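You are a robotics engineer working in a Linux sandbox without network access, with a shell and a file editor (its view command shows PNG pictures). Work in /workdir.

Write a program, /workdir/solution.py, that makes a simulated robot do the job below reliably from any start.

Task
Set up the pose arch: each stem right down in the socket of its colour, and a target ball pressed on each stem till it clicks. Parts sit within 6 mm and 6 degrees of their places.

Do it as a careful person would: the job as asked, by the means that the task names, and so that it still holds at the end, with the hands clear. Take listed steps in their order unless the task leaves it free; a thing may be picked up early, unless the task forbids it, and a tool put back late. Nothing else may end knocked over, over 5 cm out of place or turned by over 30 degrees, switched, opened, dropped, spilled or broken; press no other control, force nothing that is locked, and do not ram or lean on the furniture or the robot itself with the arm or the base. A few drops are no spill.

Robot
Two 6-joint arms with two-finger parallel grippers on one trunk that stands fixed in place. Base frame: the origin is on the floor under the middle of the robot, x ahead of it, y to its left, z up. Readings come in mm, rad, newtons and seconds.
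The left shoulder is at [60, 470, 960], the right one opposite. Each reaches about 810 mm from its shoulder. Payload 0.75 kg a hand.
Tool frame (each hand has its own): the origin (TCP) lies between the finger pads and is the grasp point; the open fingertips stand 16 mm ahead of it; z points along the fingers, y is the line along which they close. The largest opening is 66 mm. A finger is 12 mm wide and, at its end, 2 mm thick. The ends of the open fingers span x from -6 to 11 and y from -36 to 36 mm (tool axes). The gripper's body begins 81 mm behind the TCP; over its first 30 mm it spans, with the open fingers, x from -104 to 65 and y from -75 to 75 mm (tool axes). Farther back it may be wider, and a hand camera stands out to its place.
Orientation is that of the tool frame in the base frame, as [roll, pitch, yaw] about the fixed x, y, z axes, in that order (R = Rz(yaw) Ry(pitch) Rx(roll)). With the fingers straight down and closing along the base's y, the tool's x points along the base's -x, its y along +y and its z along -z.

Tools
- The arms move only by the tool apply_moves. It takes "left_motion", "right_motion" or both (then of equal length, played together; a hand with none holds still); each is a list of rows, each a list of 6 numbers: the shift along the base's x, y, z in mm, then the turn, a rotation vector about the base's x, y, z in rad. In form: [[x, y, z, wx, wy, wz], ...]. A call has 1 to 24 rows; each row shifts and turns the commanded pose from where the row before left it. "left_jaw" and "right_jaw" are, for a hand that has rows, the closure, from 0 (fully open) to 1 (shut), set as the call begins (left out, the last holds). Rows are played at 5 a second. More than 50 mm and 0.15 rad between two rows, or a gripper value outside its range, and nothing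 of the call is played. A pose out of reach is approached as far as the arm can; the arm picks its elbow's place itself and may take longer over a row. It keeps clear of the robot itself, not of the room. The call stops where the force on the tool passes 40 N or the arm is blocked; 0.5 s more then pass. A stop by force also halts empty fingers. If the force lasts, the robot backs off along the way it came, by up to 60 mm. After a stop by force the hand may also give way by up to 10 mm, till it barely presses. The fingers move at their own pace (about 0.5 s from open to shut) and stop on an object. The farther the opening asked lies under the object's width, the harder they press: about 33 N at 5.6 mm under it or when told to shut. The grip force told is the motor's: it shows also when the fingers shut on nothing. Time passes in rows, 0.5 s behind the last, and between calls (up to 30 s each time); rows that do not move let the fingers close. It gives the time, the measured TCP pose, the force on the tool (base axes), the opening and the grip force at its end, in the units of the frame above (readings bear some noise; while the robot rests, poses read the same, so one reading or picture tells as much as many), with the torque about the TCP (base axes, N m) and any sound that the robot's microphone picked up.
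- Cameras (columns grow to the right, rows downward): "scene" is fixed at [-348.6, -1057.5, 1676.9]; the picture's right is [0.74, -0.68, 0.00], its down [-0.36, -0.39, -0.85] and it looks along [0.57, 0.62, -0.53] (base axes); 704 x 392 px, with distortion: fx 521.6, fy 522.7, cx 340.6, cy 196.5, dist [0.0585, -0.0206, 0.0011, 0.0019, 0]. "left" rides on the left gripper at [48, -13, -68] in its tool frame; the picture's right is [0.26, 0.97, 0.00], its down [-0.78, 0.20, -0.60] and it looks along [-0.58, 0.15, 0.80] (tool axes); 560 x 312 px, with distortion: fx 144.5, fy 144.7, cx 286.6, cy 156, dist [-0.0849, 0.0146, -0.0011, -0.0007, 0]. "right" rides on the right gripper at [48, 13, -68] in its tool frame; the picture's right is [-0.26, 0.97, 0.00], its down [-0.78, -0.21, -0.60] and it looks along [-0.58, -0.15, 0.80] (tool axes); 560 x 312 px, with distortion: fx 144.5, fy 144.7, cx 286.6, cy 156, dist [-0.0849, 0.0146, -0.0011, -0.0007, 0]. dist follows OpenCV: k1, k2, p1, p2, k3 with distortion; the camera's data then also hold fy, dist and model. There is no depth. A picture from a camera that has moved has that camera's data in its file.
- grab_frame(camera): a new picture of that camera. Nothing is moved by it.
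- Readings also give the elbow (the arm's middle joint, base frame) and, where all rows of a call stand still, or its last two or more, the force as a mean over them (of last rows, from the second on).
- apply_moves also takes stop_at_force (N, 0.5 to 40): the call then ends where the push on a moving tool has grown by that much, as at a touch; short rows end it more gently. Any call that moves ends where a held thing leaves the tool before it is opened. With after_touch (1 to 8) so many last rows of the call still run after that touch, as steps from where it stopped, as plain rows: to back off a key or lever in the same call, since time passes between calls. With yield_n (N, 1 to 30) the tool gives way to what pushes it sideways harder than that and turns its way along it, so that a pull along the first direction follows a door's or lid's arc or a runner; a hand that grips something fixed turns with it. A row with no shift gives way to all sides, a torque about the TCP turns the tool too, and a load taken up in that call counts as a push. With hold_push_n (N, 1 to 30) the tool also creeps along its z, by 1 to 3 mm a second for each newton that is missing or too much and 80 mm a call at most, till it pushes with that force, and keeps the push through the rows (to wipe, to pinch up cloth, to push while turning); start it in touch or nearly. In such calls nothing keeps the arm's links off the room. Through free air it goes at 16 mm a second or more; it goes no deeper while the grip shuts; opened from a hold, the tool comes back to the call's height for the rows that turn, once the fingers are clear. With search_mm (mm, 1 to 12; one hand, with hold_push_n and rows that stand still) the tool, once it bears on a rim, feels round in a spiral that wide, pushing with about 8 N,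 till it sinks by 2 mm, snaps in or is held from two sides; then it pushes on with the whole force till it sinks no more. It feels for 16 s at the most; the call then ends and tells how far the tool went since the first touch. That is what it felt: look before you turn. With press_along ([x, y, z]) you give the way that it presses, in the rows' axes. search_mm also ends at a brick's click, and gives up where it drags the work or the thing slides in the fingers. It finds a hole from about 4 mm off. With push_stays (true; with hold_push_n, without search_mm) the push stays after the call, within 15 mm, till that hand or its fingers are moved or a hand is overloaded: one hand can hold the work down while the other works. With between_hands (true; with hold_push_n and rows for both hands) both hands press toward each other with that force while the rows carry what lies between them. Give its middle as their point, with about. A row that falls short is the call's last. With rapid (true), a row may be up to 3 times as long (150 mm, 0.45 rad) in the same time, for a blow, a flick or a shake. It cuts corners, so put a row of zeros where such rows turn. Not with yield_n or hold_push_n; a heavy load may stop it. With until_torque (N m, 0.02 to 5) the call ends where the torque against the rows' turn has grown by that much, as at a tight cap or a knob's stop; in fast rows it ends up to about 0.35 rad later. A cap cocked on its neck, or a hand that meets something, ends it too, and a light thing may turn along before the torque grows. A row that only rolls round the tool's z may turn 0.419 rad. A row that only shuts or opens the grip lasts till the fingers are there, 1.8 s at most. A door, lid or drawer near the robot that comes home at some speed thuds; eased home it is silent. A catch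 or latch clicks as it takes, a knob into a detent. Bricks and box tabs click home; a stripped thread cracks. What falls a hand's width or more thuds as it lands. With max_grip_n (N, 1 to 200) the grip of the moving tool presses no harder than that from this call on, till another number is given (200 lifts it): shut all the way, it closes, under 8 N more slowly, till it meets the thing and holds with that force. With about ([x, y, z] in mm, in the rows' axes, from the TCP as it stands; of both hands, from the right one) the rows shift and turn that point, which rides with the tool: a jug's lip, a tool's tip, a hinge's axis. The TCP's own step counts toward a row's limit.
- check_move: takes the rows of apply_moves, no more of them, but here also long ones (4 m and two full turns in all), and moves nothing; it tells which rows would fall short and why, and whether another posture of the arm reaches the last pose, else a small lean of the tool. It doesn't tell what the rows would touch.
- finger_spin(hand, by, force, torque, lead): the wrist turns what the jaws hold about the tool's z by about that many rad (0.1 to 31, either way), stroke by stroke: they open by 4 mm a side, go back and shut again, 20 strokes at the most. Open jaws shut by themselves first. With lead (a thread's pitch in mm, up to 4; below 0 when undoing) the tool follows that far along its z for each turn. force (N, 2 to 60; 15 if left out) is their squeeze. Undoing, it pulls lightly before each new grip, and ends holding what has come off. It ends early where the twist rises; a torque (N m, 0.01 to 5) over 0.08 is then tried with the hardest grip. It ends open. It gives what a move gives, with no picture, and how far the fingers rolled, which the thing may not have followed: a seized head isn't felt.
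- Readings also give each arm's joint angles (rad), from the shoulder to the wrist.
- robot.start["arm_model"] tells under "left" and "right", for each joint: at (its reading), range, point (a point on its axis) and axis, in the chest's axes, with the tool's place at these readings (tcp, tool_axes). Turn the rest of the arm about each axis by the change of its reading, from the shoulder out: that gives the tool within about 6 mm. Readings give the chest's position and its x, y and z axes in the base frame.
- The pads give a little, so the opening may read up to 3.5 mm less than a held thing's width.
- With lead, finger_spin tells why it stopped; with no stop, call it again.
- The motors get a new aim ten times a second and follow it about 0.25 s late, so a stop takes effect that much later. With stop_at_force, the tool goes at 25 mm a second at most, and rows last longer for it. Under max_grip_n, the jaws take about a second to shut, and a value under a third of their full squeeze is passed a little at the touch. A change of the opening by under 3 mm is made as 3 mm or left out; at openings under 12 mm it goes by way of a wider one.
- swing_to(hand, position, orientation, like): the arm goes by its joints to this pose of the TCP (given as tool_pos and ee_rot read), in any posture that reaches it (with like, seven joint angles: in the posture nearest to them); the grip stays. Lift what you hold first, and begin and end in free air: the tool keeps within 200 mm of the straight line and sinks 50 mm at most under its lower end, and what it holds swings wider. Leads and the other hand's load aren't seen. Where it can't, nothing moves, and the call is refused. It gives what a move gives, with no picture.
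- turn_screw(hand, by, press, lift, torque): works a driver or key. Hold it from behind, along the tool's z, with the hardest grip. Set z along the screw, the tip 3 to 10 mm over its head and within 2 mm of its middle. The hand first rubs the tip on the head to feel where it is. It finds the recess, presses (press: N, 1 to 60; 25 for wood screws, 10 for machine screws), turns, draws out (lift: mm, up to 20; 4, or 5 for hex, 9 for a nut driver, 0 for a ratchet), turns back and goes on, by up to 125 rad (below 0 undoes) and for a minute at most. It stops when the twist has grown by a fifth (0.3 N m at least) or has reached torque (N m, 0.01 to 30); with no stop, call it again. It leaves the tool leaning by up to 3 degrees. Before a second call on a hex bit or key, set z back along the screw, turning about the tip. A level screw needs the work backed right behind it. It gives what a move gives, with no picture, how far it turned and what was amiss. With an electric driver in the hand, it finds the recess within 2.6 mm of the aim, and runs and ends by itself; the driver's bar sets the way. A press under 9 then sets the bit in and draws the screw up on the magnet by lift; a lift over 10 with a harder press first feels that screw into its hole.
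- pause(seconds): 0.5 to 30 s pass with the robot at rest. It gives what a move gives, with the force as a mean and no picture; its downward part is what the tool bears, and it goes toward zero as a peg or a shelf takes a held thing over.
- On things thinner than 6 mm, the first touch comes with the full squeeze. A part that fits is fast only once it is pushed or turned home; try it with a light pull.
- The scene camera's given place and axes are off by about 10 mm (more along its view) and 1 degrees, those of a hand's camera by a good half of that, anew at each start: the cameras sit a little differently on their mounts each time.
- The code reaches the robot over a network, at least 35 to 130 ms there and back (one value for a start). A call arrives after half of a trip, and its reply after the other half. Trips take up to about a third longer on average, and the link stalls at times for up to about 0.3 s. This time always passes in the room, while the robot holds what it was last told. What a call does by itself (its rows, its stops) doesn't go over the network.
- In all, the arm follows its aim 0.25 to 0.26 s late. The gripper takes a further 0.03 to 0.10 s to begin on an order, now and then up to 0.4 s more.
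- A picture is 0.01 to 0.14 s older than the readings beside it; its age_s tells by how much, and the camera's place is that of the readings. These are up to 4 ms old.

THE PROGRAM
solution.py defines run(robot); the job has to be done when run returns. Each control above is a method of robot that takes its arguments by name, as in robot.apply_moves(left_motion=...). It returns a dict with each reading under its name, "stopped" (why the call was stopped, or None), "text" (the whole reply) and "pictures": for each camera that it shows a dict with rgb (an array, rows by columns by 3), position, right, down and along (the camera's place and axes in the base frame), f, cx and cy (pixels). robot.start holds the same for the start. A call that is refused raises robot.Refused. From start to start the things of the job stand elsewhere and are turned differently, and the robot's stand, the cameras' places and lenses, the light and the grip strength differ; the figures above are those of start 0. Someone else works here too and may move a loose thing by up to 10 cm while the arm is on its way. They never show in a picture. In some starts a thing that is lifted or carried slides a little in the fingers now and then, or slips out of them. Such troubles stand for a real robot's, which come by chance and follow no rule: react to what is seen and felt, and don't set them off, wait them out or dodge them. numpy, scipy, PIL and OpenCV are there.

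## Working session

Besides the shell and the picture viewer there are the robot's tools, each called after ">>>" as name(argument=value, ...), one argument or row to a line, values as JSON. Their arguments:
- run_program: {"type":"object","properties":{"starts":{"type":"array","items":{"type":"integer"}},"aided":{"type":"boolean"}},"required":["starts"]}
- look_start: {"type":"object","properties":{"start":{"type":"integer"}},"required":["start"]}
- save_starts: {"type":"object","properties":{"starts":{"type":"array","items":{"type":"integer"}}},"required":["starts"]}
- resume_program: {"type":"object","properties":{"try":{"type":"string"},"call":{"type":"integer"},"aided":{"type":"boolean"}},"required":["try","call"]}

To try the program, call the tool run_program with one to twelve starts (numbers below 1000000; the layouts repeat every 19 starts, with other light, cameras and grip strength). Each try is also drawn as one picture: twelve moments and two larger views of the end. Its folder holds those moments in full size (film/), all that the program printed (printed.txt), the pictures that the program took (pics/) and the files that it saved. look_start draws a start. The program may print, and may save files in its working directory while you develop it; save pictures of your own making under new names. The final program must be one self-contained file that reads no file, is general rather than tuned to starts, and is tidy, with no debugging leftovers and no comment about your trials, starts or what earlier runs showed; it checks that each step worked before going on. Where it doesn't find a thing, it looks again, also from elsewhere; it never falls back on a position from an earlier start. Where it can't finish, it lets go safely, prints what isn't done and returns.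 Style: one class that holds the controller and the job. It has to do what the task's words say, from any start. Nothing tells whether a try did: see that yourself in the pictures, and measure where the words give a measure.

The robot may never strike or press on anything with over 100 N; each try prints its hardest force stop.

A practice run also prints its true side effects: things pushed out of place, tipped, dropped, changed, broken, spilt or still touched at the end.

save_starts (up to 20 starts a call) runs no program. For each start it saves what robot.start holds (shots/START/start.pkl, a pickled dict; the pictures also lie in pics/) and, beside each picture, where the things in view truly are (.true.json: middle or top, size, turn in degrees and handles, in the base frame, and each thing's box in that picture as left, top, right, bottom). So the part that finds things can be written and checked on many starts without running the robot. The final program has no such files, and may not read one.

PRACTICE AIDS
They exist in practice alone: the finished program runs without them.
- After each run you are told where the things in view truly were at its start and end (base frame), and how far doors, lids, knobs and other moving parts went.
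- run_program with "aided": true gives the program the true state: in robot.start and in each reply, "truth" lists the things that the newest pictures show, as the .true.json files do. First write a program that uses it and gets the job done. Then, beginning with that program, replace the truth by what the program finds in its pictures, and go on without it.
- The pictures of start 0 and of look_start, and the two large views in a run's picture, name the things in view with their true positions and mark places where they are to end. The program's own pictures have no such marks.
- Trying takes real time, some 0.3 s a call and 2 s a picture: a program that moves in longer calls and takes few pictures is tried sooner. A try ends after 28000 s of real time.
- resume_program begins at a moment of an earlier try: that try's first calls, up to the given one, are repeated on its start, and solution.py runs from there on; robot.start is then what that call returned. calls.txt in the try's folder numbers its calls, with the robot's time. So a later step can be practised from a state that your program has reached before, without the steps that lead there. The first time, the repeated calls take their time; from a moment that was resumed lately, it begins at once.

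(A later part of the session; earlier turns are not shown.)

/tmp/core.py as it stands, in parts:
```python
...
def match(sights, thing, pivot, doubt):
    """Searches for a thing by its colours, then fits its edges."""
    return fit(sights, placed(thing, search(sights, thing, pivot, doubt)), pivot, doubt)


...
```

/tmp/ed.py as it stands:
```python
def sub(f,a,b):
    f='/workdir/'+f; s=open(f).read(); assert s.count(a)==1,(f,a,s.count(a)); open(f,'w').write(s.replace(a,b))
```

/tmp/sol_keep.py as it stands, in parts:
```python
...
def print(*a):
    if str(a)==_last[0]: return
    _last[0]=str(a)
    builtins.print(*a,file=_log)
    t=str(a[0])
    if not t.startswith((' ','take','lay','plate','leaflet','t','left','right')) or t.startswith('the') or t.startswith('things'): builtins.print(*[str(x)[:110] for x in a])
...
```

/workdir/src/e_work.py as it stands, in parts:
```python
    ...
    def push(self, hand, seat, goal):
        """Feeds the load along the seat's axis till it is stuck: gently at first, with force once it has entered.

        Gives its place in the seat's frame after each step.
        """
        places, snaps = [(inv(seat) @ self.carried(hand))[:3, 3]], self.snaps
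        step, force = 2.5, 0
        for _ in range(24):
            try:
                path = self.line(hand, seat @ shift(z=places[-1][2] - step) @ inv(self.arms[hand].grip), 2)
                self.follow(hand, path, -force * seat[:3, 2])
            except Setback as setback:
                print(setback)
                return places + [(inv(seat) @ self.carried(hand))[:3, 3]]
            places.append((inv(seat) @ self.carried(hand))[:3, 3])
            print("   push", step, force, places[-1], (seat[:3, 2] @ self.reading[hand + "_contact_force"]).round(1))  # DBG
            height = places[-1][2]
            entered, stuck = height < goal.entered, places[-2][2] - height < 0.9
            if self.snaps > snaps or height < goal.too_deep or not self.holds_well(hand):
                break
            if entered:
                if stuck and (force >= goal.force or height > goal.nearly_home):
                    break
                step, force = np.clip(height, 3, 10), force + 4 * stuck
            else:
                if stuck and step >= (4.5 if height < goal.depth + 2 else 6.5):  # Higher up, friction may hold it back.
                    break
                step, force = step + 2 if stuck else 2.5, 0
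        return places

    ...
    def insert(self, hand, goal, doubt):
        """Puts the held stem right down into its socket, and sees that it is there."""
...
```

```bash
cd /workdir; cat src/a_geo.py src/d_parts.py
```

```text
"""Sets up the pose arch: five stems into their sockets, then a target ball onto each stem.

Everything is found by fitting the known shapes of the parts to the pictures of the hand
cameras. The same pictures calibrate the arms. A part that no single hand can both fetch and
fit is laid on the table in between and taken up again.

Lengths are in mm. A pose is a 4 x 4 matrix; a step is a shift and a rotation vector.
"""
from contextlib import suppress
from itertools import product
from types import SimpleNamespace as Record

import cv2
import numpy as np
from numpy.linalg import inv, norm
from scipy.ndimage import gaussian_filter, gaussian_filter1d, maximum_filter
from scipy.optimize import least_squares
from scipy.spatial import ConvexHull, cKDTree
from scipy.spatial.transform import Rotation

# The robot.
SIDES = {"left": 1, "right": -1}
SHOULDER = np.array([60.0, 470.0, 960.0])
UPPER_ARM, ELBOW_BEND, FOREARM, HAND = 305.94, 0.1974, 300.0, 199.8
JOINT_MIN = np.array([-3.054, -1.815, 0.035, -3.054, -1.833, -3.054])
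JOINT_MAX = np.array([3.054, 1.222, 3.107, 3.054, 2.199, 3.054])
JOINT_SAG = np.array([0, 3.1, 3.1, 12.0, 8.0, 0]) * 1e-3  # rad for each N m of weight
JOINT_PLAY = np.array([5.0, 6.5, 8.0, 2.5, 3.0, 2.5]) * 1e-3  # rad, lost to friction
JOINT_PLAY_LOADED = np.array([0, 1.0, 0, 0, 0, 0]) * 1e-3  # and this for each N m
JOINT_STIFFNESS = np.array([43, 265, 227, 65, 140, 25])  # N m for each rad
JOINT_LEAD = 0.11  # rad; with a command much farther ahead, the arm counts as blocked
JOINT_LEVER = np.array([550, 550, 400, 150, 200, 60])  # mm at the tool for each rad
WIDEST = 66.0
FINGERTIP = 15.25
PAD_X = 3.0
# Where the left hand first looks from, and the right one mirrored: x, y, z, and tilt and yaw in degrees.
STATIONS = (((330, 330, 1020, 15, 15), (360, 170, 1030, 25, -25), (360, 20, 1020, 15, -55)),
            ((380, 60, 1040, 25, -30), (400, 250, 1030, 20, -45), (360, 400, 1020, 20, -15)),
            ((280, 280, 1000, 10, 0), (290, 120, 1020, 20, 10), (300, -40, 1040, 20, -30)))

# The parts.
TABLE, TABLE_FRONT = 740.0, 270.0  # its height, and how far it reaches in front of the arch
HUES = {"red": 0, "yellow": 47, "green": 137, "blue": 216, "purple": 280}
STEM_LENGTH = {"green": 124, "red": 84, "blue": 104, "purple": 84, "yellow": 104}  # in rack order
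SOCKET_TILT = {"red": (-36, 0), "yellow": (-18, -18), "green": (0, 0), "blue": (18, -18), "purple": (36, 0)}
STEM_WIDTH, PIN_LENGTH, PIN_RADIUS, SOCKET_DEPTH = 11.9, 9.3, 3.0, 28.5
STEM_LEAN = 1.3  # degrees that it sags in a slanting socket
BALL_RADIUS, COLLAR_RADIUS, COLLAR_START, COLLAR_END = 14.0, 8.0, 11.6, 24.0
BALL_TILT = 75.0  # degrees off upright, when it lies on sphere and collar
PLATE_TOP = np.array([(-24, -132, 6), (24, -132, 6), (24, 132, 6), (-24, 132, 6)], float)  # of the balls' peg plate
LEAFLET_FACE = np.array([(0, -210, 0), (135, -210, 265), (135, 210, 265), (0, 210, 0)], float)

Setback = RuntimeError  # raised where a step did not work out; it may be tried again
TROUBLES = (Setback, ValueError)  # the latter comes from a fit that has nothing to go by


# ---------------------------------------------------------------------------------- poses

def shift(x=0.0, y=0.0, z=0.0):
    pose = np.eye(4)
    pose[:3, 3] = x, y, z
    return pose


def turn(axis, degrees):
    i, j = {"x": (1, 2), "y": (2, 0), "z": (0, 1)}[axis]
    cos, sin = np.cos(np.radians(degrees)), np.sin(np.radians(degrees))
    poses = np.tile(np.eye(4), np.shape(degrees) + (1, 1))
    poses[..., i, i], poses[..., i, j], poses[..., j, i], poses[..., j, j] = cos, -sin, sin, cos
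    return poses


def from_step(steps):
    steps = np.asarray(steps, float)
    poses = np.zeros(steps.shape[:-1] + (4, 4))
    poses[..., :3, :3] = Rotation.from_rotvec(steps[..., 3:]).as_matrix()
    poses[..., :3, 3], poses[..., 3, 3] = steps[..., :3], 1
    return poses


def to_step(poses):
    return np.concatenate([poses[..., :3, 3], Rotation.from_matrix(poses[..., :3, :3]).as_rotvec()], -1)


def carry(pose, points):
    return np.asarray(points, float) @ np.swapaxes(pose[..., :3, :3], -1, -2) + (
        pose[:3, 3] if pose.ndim == 2 else pose[..., None, :3, 3])


def unit(vectors):
    return vectors / (norm(vectors, axis=-1, keepdims=True) + 1e-12)


def angle(a, b):
    return np.degrees(np.arccos(np.clip(np.sum(unit(a) * unit(b), -1), -1, 1)))


def pointing(place, axis):
    """A pose at a place whose z goes along an axis."""
    return from_step(np.r_[place, unit(np.cross(UP, axis) + (1e-9, 0, 0)) * np.radians(angle(UP, axis))])


def spread(mm, degrees):
    """The uncertainty of a pose, as a step."""
    return np.r_[np.broadcast_to(mm, 3), np.radians(np.broadcast_to(degrees, 3))]


DOWN, UP = turn("y", 180), np.array([0.0, 0.0, 1.0])


# ----------------------------------------------------------------------------- kinematics

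def links(hand, q):
    """The arm at joint angles q: its joints' places and axes, and the pose of the tool."""
    a, bend = np.degrees(np.moveaxis(q, -1, 0)), np.degrees(ELBOW_BEND)
    base = shift(*SHOULDER * (1, SIDES[hand], 1)) @ turn("z", a[0])
    elbow = base @ turn("y", a[1] + bend) @ shift(z=UPPER_ARM)
    wrist = elbow @ turn("y", a[2] - bend) @ shift(z=FOREARM) @ turn("z", a[3])
    tool = wrist @ turn("y", a[4]) @ turn("z", a[5]) @ shift(z=HAND)
    joints = ((base, 2), (base, 1), (elbow, 1), (wrist, 2), (wrist, 1), (tool, 2))
    return Record(tool=tool, points=np.stack([frame[..., :3, 3] for frame, _ in joints], -2),
                  axes=np.stack([frame[..., :3, axis] for frame, axis in joints], -2))


def postures(hand, poses):
    """The two sets of joint angles (wrist bent either way) for each pose; NaN if out of reach."""
    wrist = poses[..., :3, 3] - HAND * poses[..., :3, 2] - SHOULDER * (1, SIDES[hand], 1)
    span = norm(wrist, axis=-1)
    swing = np.arctan2(wrist[..., 1], wrist[..., 0])
    with np.errstate(invalid="ignore"):
        bend = np.arccos((span ** 2 - UPPER_ARM ** 2 - FOREARM ** 2) / (2 * UPPER_ARM * FOREARM))
    lean = np.arccos(wrist[..., 2] / span) - np.arctan2(FOREARM * np.sin(bend), UPPER_ARM + FOREARM * np.cos(bend))
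    cs, ss, cp, sp = np.cos(swing), np.sin(swing), np.cos(lean + bend), np.sin(lean + bend)
    forearm = np.stack([cs * cp, ss * cp, -sp, -ss, cs, 0 * cs, cs * sp, ss * sp, cp], -1)
    m = forearm.reshape(span.shape + (3, 3)) @ poses[..., :3, :3]
    return np.stack([np.stack([swing, lean - ELBOW_BEND, bend + ELBOW_BEND,
                               np.arctan2(way * m[..., 1, 2], way * m[..., 0, 2]),
                               way * np.arccos(np.clip(m[..., 2, 2], -1, 1)),
                               np.arctan2(way * m[..., 2, 1], -way * m[..., 2, 0])], -1) for way in (1, -1)], -2)


def nearest_posture(hand, pose, near):
    both = postures(hand, pose)
    return both[np.argmin(np.abs(both - near).sum(1))]


def ease(q):
    """How far (rad) a posture is from the joint limits, the stretched arm and the straight wrist."""
    limits = np.minimum(q - JOINT_MIN, JOINT_MAX - q).min(-1) - 0.04
    return np.nan_to_num(np.minimum(limits, np.minimum(q[..., 2] - 0.45, np.abs(q[..., 4]) - 0.2)), nan=-1)


def weight(hand, q):
    """The torque (N m) of the arm's own weight on each joint, for each of several postures."""
    arm = links(hand, q)
    masses = ((0.8, arm.points[:, 1:3].mean(1, keepdims=True), 1), (0.75, arm.points[:, 2:4].mean(1, keepdims=True), 2),
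              (0.8, carry(arm.tool, [[-8, 0, -115]]), 5))
    return sum(kg * 9.81e-3 * (np.cross(centre - arm.points, [0, 0, -1]) * arm.axes).sum(2) * (np.arange(6) <= last)
               for kg, centre, last in masses)


# --------------------------------------------------------------------------------- shapes

def lattice(xs, ys, zs):
    """The points of a grid, indexed by x, y and z."""
    return np.stack(np.meshgrid(xs, ys, zs, indexing="ij"), -1).astype(float)


def box(x, y, z):
    """The corners of a box; each argument is a (from, to) pair or a centred size."""
    return np.array(list(product(*[(-s / 2, s / 2) if np.isscalar(s) else s for s in (x, y, z)])), float)


def cylinder(radius, low, high):
    around = np.arange(24) * np.pi / 12
    return np.array([(radius * np.cos(a), radius * np.sin(a), z) for a in around for z in (low, high)])


def sphere(radius, count):
    z, around = (np.arange(count) + 0.5) * 2 / count - 1, np.arange(count) * np.pi * (3 - 5 ** 0.5)
    return radius * np.c_[np.sqrt(1 - z * z) * np.cos(around), np.sqrt(1 - z * z) * np.sin(around), z]


WAYS = sphere(1, 1500)


def solid(corners, look=None):
    """A convex body. Its look is a colour, 'dark', 'plain', or None if its edges are not to be used."""
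    hull = ConvexHull(corners)
    face, corner = np.nonzero(hull.neighbors > np.arange(len(hull.neighbors))[:, None])
    normals = np.stack([hull.equations[face, :3], hull.equations[hull.neighbors[face, corner], :3]], 1)
    ends = corners[np.stack([hull.simplices[face, (corner + k) % 3] for k in (1, 2)], 1)]
    real = normals.prod(1).sum(1) < 0.99999
    centre = corners.mean(0)
    return Record(look=look, corners=corners, ends=ends[real], normals=normals[real], centre=centre,
                  radius=norm(corners - centre, axis=1).max(), planes=np.unique(hull.equations.round(5), axis=0))


def socket_mouth(colour):
    """The pose of a socket's mouth on the arch, whose origin is on the table under its middle."""
    across, lean = SOCKET_TILT[colour]
    return shift(z=-148.2) @ turn("x", across) @ shift(z=210) @ turn("y", lean) @ shift(z=31.5)


def arch_solids():
    arc = np.linspace(-1, 1, 33) * np.arccos(158 / 209.9)
    body = np.array([(x, 209.9 * np.sin(a), 209.9 * np.cos(a) - 148.7) for x in (-25.9, 25.9) for a in arc])
    return [solid(box(118.5, 347.8, (0, 9.4)), "plain"), solid(body, "plain")] + [
        solid(carry(socket_mouth(colour), box(24.4, 24.4, (-44, 0))), colour) for colour in HUES]


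def rack_cup(colour):
    """The pose of a stem's foot in the rack."""
    return shift(0, 45 * (list(STEM_LENGTH).index(colour) - 2), 6)


def rack_solids():
    return [solid(box(49.4, 249.4, (0, 6)), "plain")] + [
        solid(carry(rack_cup(colour), box(21.5, 21.5, (0, 19.8))), "plain") for colour in HUES]


def stem_solids(colour):
    """A stem has its origin in its foot and its z toward the pin."""
    shoulder = STEM_LENGTH[colour] - PIN_LENGTH
    return [solid(box(STEM_WIDTH, STEM_WIDTH, (0, shoulder)), colour),
            solid(cylinder(PIN_RADIUS, shoulder - 1, STEM_LENGTH[colour]), "plain")]


def ball_solids():
    """A ball has its origin in the sphere's middle and its collar toward -z."""
    return [solid(sphere(BALL_RADIUS, 400), "plain"), solid(cylinder(COLLAR_RADIUS, -COLLAR_END, -COLLAR_START), "plain")]


def finger_section(z, width, side, margin=0.0):
    """The corners of a finger's cross-section at z, in the tool's frame."""
    levels = (-81, -30, FINGERTIP)
    x_low, x_high, inner, outer = (np.interp(z, levels, values) for values in (
        (-24, -17.6, -1.7), (24, 17.4, 8.25), (4.4, 4.4, 0), (44, 21.5, 1.9)))
    return box((x_low - margin, x_high + margin), side * (width / 2 + np.array([inner - margin, outer + margin])), (z,))


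def finger_solids(width):
    """The fingers' front parts, whose shape is exact, and a generous hull of the rest."""
    return [solid(np.vstack([finger_section(z, width, side, margin) for z, margin in sections]), look)
            for side in (1, -1)
            for sections, look in ((((FINGERTIP, 0), (-24, 0)), "dark"), (((-21, 1), (-45, 5), (-81, 5)), None))]


def hand_points(width):
    """Points on the hand, each with the room that it needs."""
    fingers = np.vstack([finger_section(z, width, side) for side in (1, -1) for z in np.linspace(FINGERTIP, -81, 14)])
    body = np.array(list(product(np.linspace(-35, 35, 5), np.linspace(-75, 75, 9), (-81, -111))) +
                    list(product(np.linspace(-104, 65, 11), (-28, 0, 28), (-81, -110, -140))) +
                    list(product((40, 62), (-30, -10, 10, 30), (-62,))), float)
    points = np.vstack([fingers, body])
    return points, np.interp(points[:, 2], (-81, 5, FINGERTIP), (8, 1, 0))


def distances(points, body, reach):
    """How far points lie outside a solid; right where this is under reach, else too little."""
    far = norm(points - body.centre, axis=1) - body.radius
    close = far < reach
    if len(body.planes) < 100 and close.any():
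        far[close] = (points[close] @ body.planes[:, :3].T + body.planes[:, 3]).max(1)
    return far


# ------------------------------------------------------------------------ parts and grips

def grip_at(slant, depth, height=0.0, skew=0.0):
    """A part's pose in the tool: its lower end points toward the camera's side, slant degrees off the fingers."""
    return shift(PAD_X, 0, depth) @ turn("y", 180 + slant) @ turn("x", skew) @ shift(z=-height)


def new_stem(colour, crowned=False):
    """A stem, bare or with its ball on.

    Like a ball it has a list of grips. Those of quality 0 only serve to lay it where it can be taken better;
    those below 0 are for a stem that has fallen awkwardly.
    """
    length, solids = STEM_LENGTH[colour], stem_solids(colour)
    grips = [(grip_at(slant, depth, min(length - 22, 66)), 0.3 - 0.003 * abs(slant - 55) - 0.005 * (depth - 6))
             for slant in ((65, 75) if crowned else (35, 45, 57, 65, 75)) for depth in (6, 13)]
    grips += [(grip_at(slant, 13, height), 0) for slant in (60, 90, 120) for height in (22, length / 2 - 4)]
    grips += [(grip_at(slant, 13, height, skew), -3 - 0.01 * abs(skew)) for slant in (40, 60, 90, 120, 140)
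              for height in (12, length / 2 - 4, length - 22) for skew in (0, -25, 25, -45, 45)]
    spine = np.linspace((0, 0, 0), (0, 0, length), 12)
    hull, lying = (spine[:, None] + box(STEM_WIDTH, STEM_WIDTH, (0,))).reshape(-1, 3), turn("y", -90)
    if crowned:
        top = shift(z=length + COLLAR_END - PIN_LENGTH)
        solids = solids[:1] + [solid(carry(top, body.corners), body.look) for body in ball_solids()]
        hull, lying = np.vstack([hull, carry(top, sphere(BALL_RADIUS, 40))]), shift(z=3) @ turn("y", -86)
    return Record(name=colour + " stem", colour=colour, crowned=crowned, solids=solids, pose=None, state="racked",
                  spine=spine, hull=hull, spins=turn("z", np.arange(0, 360, 90)), thickness=11.2, opening=32.0,
                  grips=np.array([grip for grip, _ in grips]), quality=np.array([quality for _, quality in grips]),
                  lying=shift(z=STEM_WIDTH / 2) @ lying @ shift(z=-length / 2))


def new_ball(centre):
    grips = [(grip_at(slant, depth, 0, skew), 0.3 - 0.003 * abs(slant - 70) - 0.008 * abs(skew) - 0.02 * (depth - 6.5))
             for slant in (38, 50, 62, 75, 88, 100) for depth, skew in ((6.5, 0), (9, 0), (9, -15), (9, 15))]
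    grips += [(grip_at(slant, 9, 0, skew), 0) for slant in (-100, -75, -50, 20, 125) for skew in (0, -15, 15)]
    grips += [(grip_at(slant, 9, 0, skew), 0) for slant in (-75, 75) for skew in (-32, 32)]
    return Record(name="ball", colour=None, solids=ball_solids(), pose=shift(*centre), state="glimpsed", evidence=0.0,
                  hull=np.vstack([sphere(BALL_RADIUS, 40), cylinder(COLLAR_RADIUS, -COLLAR_END, -16)[::3]]),
                  spins=turn("z", np.arange(0, 360, 15)), thickness=26.5, opening=42.0,
                  grips=np.array([grip for grip, _ in grips]), quality=np.array([quality for _, quality in grips]),
                  lying=shift(z=BALL_RADIUS) @ turn("y", -BALL_TILT))


def among(thing, things):
    return any(thing is other for other in things)


def in_view(part, grip):
    """Whether the end that is to be fitted points to where the hand's camera can guide it."""
    way = -grip[:3, 2]
    return way[0] > 0.3 and way[2] > (-0.45 if part.colour is None else 0.1) and abs(way[1]) < 0.42


def way_out(part):
    """The way to lift a part: along its axis if it stands in something, else straight up."""
    return part.pose[:3, 2] if part.pose[2, 2] > 0.7 else UP


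def nearest_spin(part, pose, like):
    """Of the poses that a part's symmetry makes equal to this one, the one that is turned most like another."""
    local = inv(pose) @ like
    degrees = np.degrees(np.arctan2(local[1, 0] - local[0, 1], local[0, 0] + local[1, 1]))
    return pose @ turn("z", degrees if part.colour is None else 90 * round(degrees / 90))


def centred(part, grip):
    """The grip once the closing pads have centred the part between them, and squared it if it is a stem."""
    if part.colour is not None:
        face = grip[:3, :2].T[np.argmax(np.abs(grip[1, :2]))]
        pads = shift(PAD_X, 0, 9)
        across = np.array([0, np.sign(face[1]), 0])
        grip = pads @ from_step(np.r_[0, 0, 0, unit(np.cross(face, across)) * np.radians(angle(face, across))]) @ inv(pads) @ grip
    return shift(y=-grip[1, 3]) @ grip
```

```bash
cd /workdir; cat > /tmp/r50.py <<'EOF'
import re,glob
out=[]
for f in sorted(glob.glob('runs/03[0-9]_*/log.txt')):
    L=open(f).read().split('\n'); seq=[]
    for l in L:
        m=re.match(r'\s+push (\S+) (\S+) \[\s*(\S+)\s+(\S+)\s+(\S+?)\s*\]',l)
        if m: seq.append((float(m[1]),float(m[2]),float(m[5])))
        elif 'PECK' in l:
            if ' stem ' in l:
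                st=[(seq[i][2],seq[i][1]) for i in range(1,len(seq)) if seq[i-1][2]-seq[i][2]<0.9 and 12<seq[i][2]<26.5]
                if st: out.append((f[5:20],l.split()[1:6],st,seq[-1][2]))
            seq=[]
for o in out: print(o)
EOF
python /tmp/r50.py | cut -c1-220 | tail -40
```

```text
('031_start196/lo', ['purple', 'right', 'stem', '0', 'in'], [(26.09, 0.0)], 1.6)
('031_start199/lo', ['red', 'left', 'stem', '0', 'in'], [(26.46, 0.0)], 0.14)
('031_start201/lo', ['red', 'left', 'stem', '0', 'in'], [(24.61, 0.0)], -0.5)
('031_start203/lo', ['blue', 'right', 'stem', '0', 'in'], [(25.89, 0.0)], 0.98)
('031_start204/lo', ['purple', 'right', 'stem', '0', 'in'], [(26.13, 0.0)], 0.76)
('031_start208/lo', ['blue', 'right', 'stem', '5', 'in'], [(26.37, 0.0)], -1.86)
('032_start383/lo', ['purple', 'right', 'stem', '0', 'miss'], [(19.19, 0.0), (18.99, 4.0), (18.37, 8.0), (16.83, 12.0)], 16.83)
('032_start383/lo', ['purple', 'right', 'stem', '1', 'in'], [(17.95, 0.0), (18.0, 4.0), (17.35, 8.0)], -51.62)
('033_start381/lo', ['yellow', 'left', 'stem', '0', 'in'], [(26.47, 0.0)], 0.76)
('033_start381/lo', ['purple', 'right', 'stem', '0', 'in'], [(25.69, 0.0)], 1.15)
('033_start389/lo', ['blue', 'right', 'stem', '0', 'in'], [(26.05, 0.0)], 0.42)
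('033_start394/lo', ['green', 'left', 'stem', '0', 'in'], [(25.75, 0.0)], 0.33)
('035_start2002/l', ['purple', 'right', 'stem', '1', 'in'], [(25.85, 0.0)], 1.83)
('035_start2004/l', ['yellow', 'left', 'stem', '0', 'in'], [(26.49, 0.0)], 0.86)
('035_start2004/l', ['blue', 'right', 'stem', '0', 'in'], [(25.36, 0.0)], 0.52)
('035_start2005/l', ['yellow', 'left', 'stem', '0', 'in'], [(26.48, 0.0)], 1.22)
('036_start571/lo', ['red', 'left', 'stem', '0', 'in'], [(25.64, 0.0)], 0.23)
('036_start572/lo', ['blue', 'left', 'stem', '0', 'in'], [(25.81, 0.0)], 1.41)
('036_start582/lo', ['purple', 'right', 'stem', '0', 'in'], [(26.41, 0.0)], 1.05)
('036_start582/lo', ['green', 'right', 'stem', '0', 'in'], [(23.98, 0.0)], -4.27)
('036_start587/lo', ['green', 'right', 'stem', '0', 'in'], [(25.97, 0.0)], -1.6)
('036_start587/lo', ['red', 'left', 'stem', '0', 'in'], [(26.05, 0.0)], -1.28)
('037_start3003/l', ['red', 'left', 'stem', '0', 'in'], [(26.38, 0.0)], 0.74)
('037_start3004/l', ['yellow', 'left', 'stem', '0', 'in'], [(26.27, 0.0)], 0.88)
('037_start3004/l', ['blue', 'right', 'stem', '0', 'miss'], [(17.12, 0.0), (16.55, 4.0), (16.2, 8.0), (15.92, 12.0)], 15.92)
('037_start3005/l', ['yellow', 'left', 'stem', '0', 'in'], [(25.95, 0.0)], 0.56)
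('037_start3005/l', ['purple', 'right', 'stem', '0', 'in'], [(26.06, 0.0)], 1.29)
('037_start3006/l', ['green', 'right', 'stem', '0', 'in'], [(25.61, 0.0)], 0.73)
('037_start3007/l', ['yellow', 'left', 'stem', '0', 'in'], [(25.72, 0.0)], 0.01)
('037_start3009/l', ['green', 'right', 'stem', '0', 'in'], [(21.1, 0.0), (20.86, 4.0), (20.2, 8.0)], 4.87)
('037_start3009/l', ['green', 'left', 'stem', '2', 'miss'], [(26.41, 0.0), (26.37, 4.0), (26.01, 8.0), (25.68, 12.0)], 25.68)
('037_start3009/l', ['green', 'right', 'stem', '0', 'in'], [(26.14, 0.0)], -0.2)
('037_start3012/l', ['purple', 'right', 'stem', '1', 'in'], [(26.1, 0.0)], 2.14)
('037_start3012/l', ['blue', 'right', 'stem', '0', 'in'], [(25.45, 0.0)], 0.45)
('038_start3014/l', ['purple', 'right', 'stem', '0', 'in'], [(25.96, 0.0)], -0.19)
('038_start3017/l', ['red', 'left', 'stem', '0', 'in'], [(24.18, 0.0)], 0.27)
('038_start3018/l', ['blue', 'right', 'stem', '0', 'in'], [(26.45, 0.0)], 0.91)
('038_start4104/l', ['green', 'left', 'stem', '0', 'in'], [(26.34, 0.0)], 0.26)
('038_start4108/l', ['yellow', 'left', 'stem', '1', 'in'], [(24.95, 0.0)], -0.03)
('038_start4113/l', ['blue', 'right', 'stem', '1', 'in'], [(25.66, 0.0)], 0.62)
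```

```bash
cd /workdir; cat > /tmp/e2.py <<'EOF'
import sys; sys.path.insert(0,'/tmp')
from ed import sub
sub('src/e_work.py',"""                if stuck and (force >= goal.force or height > goal.nearly_home):
                    break
""","""                beside = goal.nearly_home < height < goal.entered - 3.5  # Nothing in the hole would stop it here.
                if stuck and (force >= goal.force or beside):
                    break
""")
EOF
python /tmp/e2.py; cat src/b_vis.py
```

```text
# --------------------------------------------------------------------------------- vision

def colour_cast(pictures):
    """The tint of the brighter half of these pictures, which is the table's."""
    smooth = np.vstack([cv2.GaussianBlur(picture["rgb"].astype(np.float32), (0, 0), 1.0) for picture in pictures])
    grey = smooth.mean(2)
    bright = (grey >= np.median(grey)) & (grey < 245)
    return np.median(smooth[bright] / (grey[bright, None] + 1e-3), axis=0)


def surroundings(layer):
    """The median of a map with values from -2 to 2, over more than twice the area of a near ball."""
    return cv2.medianBlur(np.clip(128 + 64 * layer, 0, 255).astype(np.uint8), 71) / np.float32(64) - 2


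def develop(picture, pose, cast):
    """A white-balanced picture with its lens, its camera's pose and a map of each colour."""
    image = picture["rgb"].astype(np.float32) / cast
    hue, saturation, value = cv2.split(cv2.cvtColor(cv2.GaussianBlur(image, (0, 0), 0.7) / 255, cv2.COLOR_RGB2HSV))
    coloured = np.clip((saturation * value / (value + 0.047) - 0.17) / 0.15, 0, 1)
    colours = {name: coloured * np.clip((30 - np.abs((hue - centre + 180) % 360 - 180)) / 10, 0, 1)
               for name, centre in HUES.items()}
    smooth = cv2.GaussianBlur(image, (0, 0), 1.0)
    grey = smooth.mean(2)
    level = np.percentile(grey, 80)
    colours["dark"] = np.clip(2.5 - 4 * grey / level, 0, 1)
    # The balls are a shade warmer and brighter than the table round them, whose tint differs in a shadow.
    warmth = (smooth[..., 0] - smooth[..., 2]) / np.maximum(grey, 0.85 * level) / 0.05
    warmer = warmth - np.clip(surroundings(warmth), -0.6, 0.4)
    brighter = np.clip(grey / level - np.maximum(surroundings(grey / level), 0.6), 0, 0.5)
    colours["pale"] = np.maximum(np.clip(warmer + brighter, 0, 1), picture["rgb"].max(2) > 247) * (1 - coloured)
    return Record(image=image, grey=image.mean(2) / level, colours=colours, pose=pose, size=np.array(grey.shape[::-1]),
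                  focal=np.array([picture["f"], picture["fy"]]), centre=np.array([picture["cx"], picture["cy"]]),
                  lens=np.array(picture["dist"], float))


def project(view, points):
    local = (points - view.pose[:3, 3]) @ view.pose[:3, :3]
    depth = np.maximum(local[..., 2], 1.0)
    x, y = local[..., 0] / depth, local[..., 1] / depth
    k1, k2, p1, p2 = view.lens[:4]
    r2 = x * x + y * y
    gain = 1 + r2 * (k1 + r2 * k2)
    return view.centre + view.focal * np.stack([x * gain + 2 * p1 * x * y + p2 * (r2 + 2 * x * x),
                                                y * gain + p1 * (r2 + 2 * y * y) + 2 * p2 * x * y], -1)


def rays(view, pixels):
    matrix = np.array([[view.focal[0], 0, view.centre[0]], [0, view.focal[1], view.centre[1]], [0, 0, 1]])
    flat = cv2.undistortPointsIter(np.asarray(pixels, float).reshape(-1, 1, 2), matrix, view.lens,
                                   None, None, (3, 50, 1e-6))[:, 0]
    return unit(np.c_[flat, np.ones(len(flat))]) @ view.pose[:3, :3].T


def in_frame(view, pixels, margin=3):
    return ((pixels > margin) & (pixels < view.size - 1 - margin)).all(-1)


def sample(layer, pixels):
    """The values of a picture or a map at fractional pixels."""
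    flat = np.clip(pixels, -9, 9999).reshape(-1, 2).astype(np.float32)
    grid = np.resize(flat, (len(flat) // 1024 + 1, 1024, 2)) if len(flat) else np.zeros((1, 1, 2), np.float32)
    values = cv2.remap(layer, grid, None, cv2.INTER_CUBIC, borderMode=cv2.BORDER_REPLICATE)
    return values.reshape((-1,) + layer.shape[2:])[:len(flat)].reshape(pixels.shape[:-1] + layer.shape[2:])


def hidden(view, points, things):
    """Which points lie behind, or inside, one of these things."""
    covered = np.zeros(len(points), bool)
    for thing in things:
        back = inv(thing.pose)
        local, eye = carry(back, points), carry(back, view.pose[:3, 3])
        sight = unit(local - eye)
        for body in thing.solids:
            near = norm(np.cross(sight, body.centre - eye), axis=1) < body.radius
            if near.any():
                height = local[near] @ body.planes[:, :3].T + body.planes[:, 3] + 0.3
                rate = (eye - local[near]) @ body.planes[:, :3].T
                crossing = -height / np.where(rate == 0, 1e-9, rate)
                enters = np.where(rate < 0, crossing, 0).max(1)
                covered[near] |= np.maximum(enters, 0) < np.minimum(np.where(rate >= 0, crossing, 1).min(1), 1)
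    return covered


def outline(view, thing, blockers, spacing=2.5):
    """Points on the edges of a thing that the camera sees, and the way across each edge in the picture."""
    eye = carry(inv(thing.pose), view.pose[:3, 3])
    rows = []
    for number, body in enumerate(thing.solids):
        if body.look:
            facing = ((eye - body.ends[:, :1]) * body.normals).sum(2) > 0
            rim = facing[:, 0] != facing[:, 1]
            crease = facing.all(1) & (body.normals.prod(1).sum(1) < 0.9) & (body.look != "dark")
            sight = unit(body.ends - eye)
            length = (rim | crease) * np.radians(angle(sight[:, 0], sight[:, 1])) * view.focal[0] / spacing
            total = np.cumsum(length)
            marks = np.arange(0.5, total[-1])
            edge = np.searchsorted(total, marks)
            along = body.ends[edge, 1] - body.ends[edge, 0]
            point = body.ends[edge, 1] - along * ((total[edge] - marks) / length[edge])[:, None]
            rows.append(np.c_[point, unit(along), body.normals[edge].sum(1), rim[edge], np.full(len(edge), number)])
    rows = np.vstack(rows)
    rows = rows[in_frame(view, project(view, carry(thing.pose, rows[:, :3])))]
    rows = rows[~hidden(view, carry(thing.pose, rows[:, :3]), [thing] + blockers)]
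    pixels, ahead, outside = (project(view, carry(thing.pose, rows[:, :3] + 0.1 * way))
                              for way in (0, rows[:, 3:6], rows[:, 6:9]))
    across = unit(ahead - pixels)[:, ::-1] * (1, -1)
    across *= np.where(((outside - pixels) * across).sum(1) < 0, -1, 1)[:, None]
    # Edges that run side by side within the blur can't be told apart.
    i, j = cKDTree(pixels).query_pairs(3.5, output_type="ndarray").T
    apart = np.abs(((pixels[i] - pixels[j]) * across[i]).sum(1))
    twins = (np.abs((across[i] * across[j]).sum(1)) > 0.97) & (apart > 0.6) & (apart < 2.7)
    keep = ~np.isin(np.arange(len(rows)), np.r_[i[twins], j[twins]])
    part = rows[keep, 10].astype(int)
    return Record(points=rows[keep, :3], pixels=pixels[keep], across=across[keep], rim=rows[keep, 9] > 0, part=part,
                  looks=np.array([body.look or "" for body in thing.solids])[part])


def find_edges(view, marks, reach):
    """For each point of an outline, the nearest fitting edge in the picture and how much it counts."""
    offsets = np.arange(-reach - 2.5, reach + 2.6, 0.5)
    line = marks.pixels[:, None] + offsets[:, None] * marks.across[:, None]
    sideways = (marks.across[:, ::-1] * (1, -1))[:, None]
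    profile = np.maximum(sum(sample(view.image, line + k * sideways) for k in (-1, 0, 1)) / 3, 0)
    slope = 2 * gaussian_filter1d(profile, 1.2, axis=1, order=1)
    strength = norm(slope, axis=2)
    peak = (strength >= np.roll(strength, 1, 1)) & (strength > np.roll(strength, -1, 1)) & (np.abs(offsets) <= reach)
    merit = peak * (strength > 3) * np.minimum(strength, 25) ** 0.7 * np.exp(-2 * (offsets / reach) ** 2)
    merit[marks.looks == "dark"] *= slope[marks.looks == "dark"].sum(2) > 12
    for colour in set(marks.looks) & set(HUES):
        these = marks.looks == colour
        painted = sample(view.colours[colour], line[these]) > 0.5
        merit[these] *= np.roll(painted, 4, 1) & (np.roll(painted, -5, 1) != marks.rim[these, None])
    row, column = np.arange(len(line)), np.clip(merit.argmax(1), 2, len(offsets) - 3)
    worth = (merit.max(1, initial=0) > 0) * np.minimum(strength[row, column] / 12, 1)
    # Blur mixes light, not grey values, so the exact place is taken from the picture without its gamma.
    strength = norm(gaussian_filter1d(profile ** 1.6, 1.2, axis=1, order=1), axis=2)
    column += np.argmax([strength[row, column + k] for k in (-1, 0, 1)], 0) - 1
    before, at, after = (strength[row, column + k] for k in (-1, 0, 1))
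    fine = np.clip(0.25 * (before - after) / np.minimum(before - 2 * at + after, -1e-6), -0.5, 0.5)
    return marks.pixels + (offsets[column] + fine)[:, None] * marks.across, worth


def placed(thing, pose):
    return Record(solids=thing.solids, pose=pose)


def search(sights, thing, pivot, doubt):
    """The pose, within about doubt (in the pivot's frame), that best lays a thing on its colours.

    Each of the sights is a picture and the things that may be in the way in it.
    """
    outlines = [(view, outline(view, thing, blockers)) for view, blockers in sights]
    rims = [(view, colour, marks.points[these], marks.across[these]) for view, marks in outlines
            for colour in sorted(set(marks.looks) & set(view.colours)) for these in [(marks.looks == colour) & marks.rim]]
    mean, width, random = np.zeros(6), doubt, np.random.default_rng(0)
    for blur in (3, 3, 2.5, 2, 1.5, 1.5, 1, 1, 1) if rims else ():
        steps = mean + width * random.normal(size=(250, 6))
        poses = pivot @ from_step(steps) @ inv(pivot) @ thing.pose
        merit = -((steps / doubt) ** 2).sum(1)
        for view, colour, points, across in rims:
            layer = cv2.GaussianBlur(view.colours[colour], (0, 0), blur)
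            pixels, across = project(view, carry(poses, points)), (blur + 1) * across
            merit += (sample(layer, pixels - across) - sample(layer, pixels + across)).sum(1) * blur
        best = steps[np.argsort(-merit)[:20]]
        mean, width = best[:10].mean(0), (width + best.std(0)) / 2
    return pivot @ from_step(mean) @ inv(pivot) @ thing.pose


def fit(sights, thing, pivot, doubt, reaches=(5, 4, 3, 2)):
    """Fits a thing's edges to the sights, keeping within about doubt of its pose.

    Gives the pose, the information on it (in the pivot's frame), and for each of the thing's solids
    the number of edge points in sight and the number that met an edge.
    """
    start, total = inv(pivot) @ thing.pose, np.zeros(6)
    for reach in reaches:
        moved = placed(thing, pivot @ from_step(total) @ start)
        found = [(view, marks, *find_edges(view, marks, reach))
                 for view, marks in ((view, outline(view, moved, blockers)) for view, blockers in sights)]
        for _ in range(3):
            errors, slopes = [], []
            for view, marks, edges, _ in found:
                local = carry(from_step(total) @ start, marks.points)
                error = [((project(view, carry(pivot, local + way)) - edges) * marks.across).sum(1)
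                         for way in np.vstack([np.zeros(3), 0.01 * np.eye(3)])]
                slope = (np.array(error[1:]) - error[0]).T / 0.01
                errors.append(error[0])
                slopes.append(np.c_[slope, np.cross(local - total[:3], slope)])
            error, slope, worth = np.concatenate(errors), np.vstack(slopes), np.concatenate([f[3] for f in found])
            weights = worth / (1 + (error / (0.35 * reach)) ** 2) ** 2 / 0.5 ** 2
            information = slope.T @ (slope * weights[:, None])
            total -= np.linalg.solve(information + np.diag(doubt ** -2.0), slope.T @ (weights * error) + total / doubt ** 2)
    part = np.concatenate([f[1].part for f in found])
    telling = np.concatenate([f[1].rim | (f[1].looks == "plain") for f in found])
    hits = telling & (worth > 0) & (np.abs(error) < 0.8)
    seen, met = (np.bincount(part, these, len(thing.solids)) for these in (telling, hits))
    return Record(pose=pivot @ from_step(total) @ start, information=information, seen=seen, met=met, count=met.sum(),
                  share=met.sum() / max(seen.sum(), 1), points=np.vstack([f[1].points for f in found])[hits])


def match(sights, thing, pivot, doubt):
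    """Searches for a thing by its colours, then fits its edges."""
    return fit(sights, placed(thing, search(sights, thing, pivot, doubt)), pivot, doubt)


def fixture_candidates(view, thing, count=4):
    """The likeliest poses on the table of a thing with several colours, facing the robot."""
    places = lattice(range(220, 720, 7), range(-450, 550, 7), 0)[:, :, 0]
    layers = {colour: cv2.GaussianBlur(cv2.dilate(layer, np.ones((3, 3))), (0, 0), 2) for colour, layer in view.colours.items()}
    yaws, merit = np.arange(-40, 41, 8), []
    for yaw in yaws:
        pose = shift(z=TABLE) @ turn("z", yaw)
        merit.append(0)
        for body in thing.solids:
            if body.look in HUES:
                pixels = project(view, places + carry(pose, body.centre + (0, 0, 10)))
                merit[-1] += sample(layers[body.look], pixels) * in_frame(view, pixels)
    merit = np.array(merit)
    peaks = np.argwhere((merit == maximum_filter(merit, (len(yaws), 7, 7))) & (merit > 1.2))
    peaks = sorted(peaks, key=lambda peak: -merit[tuple(peak)])[:count]
    return [shift(*places[row, column, :2], TABLE) @ turn("z", yaws[k]) for k, row, column in peaks]


def best_placement(views, poses, corners, layer):
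    """Of these poses, the one that best lays a flat shape on the high values of a map, and how well."""
    following = np.roll(corners, 1, 0)
    border = np.linspace(corners, following, 12)[1:-1]
    inward, merit = unit(corners.mean(0) - (corners + following) / 2), 0
    for view, margin in product(views, (4, 10)):
        pixels = project(view, carry(poses, np.array([border + margin * inward, border - margin * inward]).reshape(-1, 3)))
        free = (in_frame(view, pixels) & (sample(view.unmasked, pixels) > 0.5)).reshape(len(poses), 2, -1).all(1)
        inner, outer = sample(layer(view), pixels).reshape(len(poses), 2, -1).swapaxes(0, 1)
        merit += ((inner - outer) * free).mean(1) / 2
    return poses[np.argmax(merit)], merit.max()


def painted(view, colour, points, blockers):
    """For each point, whether the camera has it in sight, and whether it then shows this colour."""
    pixels = project(view, points)
    in_sight = in_frame(view, pixels) & (sample(view.unmasked, pixels) > 0.5)
    in_sight[in_sight] = ~hidden(view, points[in_sight], blockers)
    return in_sight, in_sight & (sample(view.colours[colour], pixels) > 0.5)


def resting_poses(view, pixels, length, table, count=6000):
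    """Random poses of a stem that lies, stands or leans, each across one of these pixels."""
    random = np.random.default_rng(0)
    kind, along = random.integers(4, size=count), random.uniform(0, length, count)
    tilt = np.choose(kind, [90, 0, random.uniform(70, 90, count), random.uniform(0, 90, count)])
    foot = np.choose(kind, [STEM_WIDTH / 2, *random.uniform((0, 6, 0), (10, 16, 70), (count, 3)).T])
    poses = turn("z", random.uniform(0, 360, count)) @ turn("y", tilt)
    eye, sight = view.pose[:3, 3], rays(view, random.choice(pixels, count))
    reach = (table + foot + along * poses[:, 2, 2] - eye[2]) / sight[:, 2]
    poses[:, :3, 3] = eye + reach[:, None] * sight - along[:, None] * poses[:, :3, 2]
    return poses[(reach > 0) & (reach < 500)]
```

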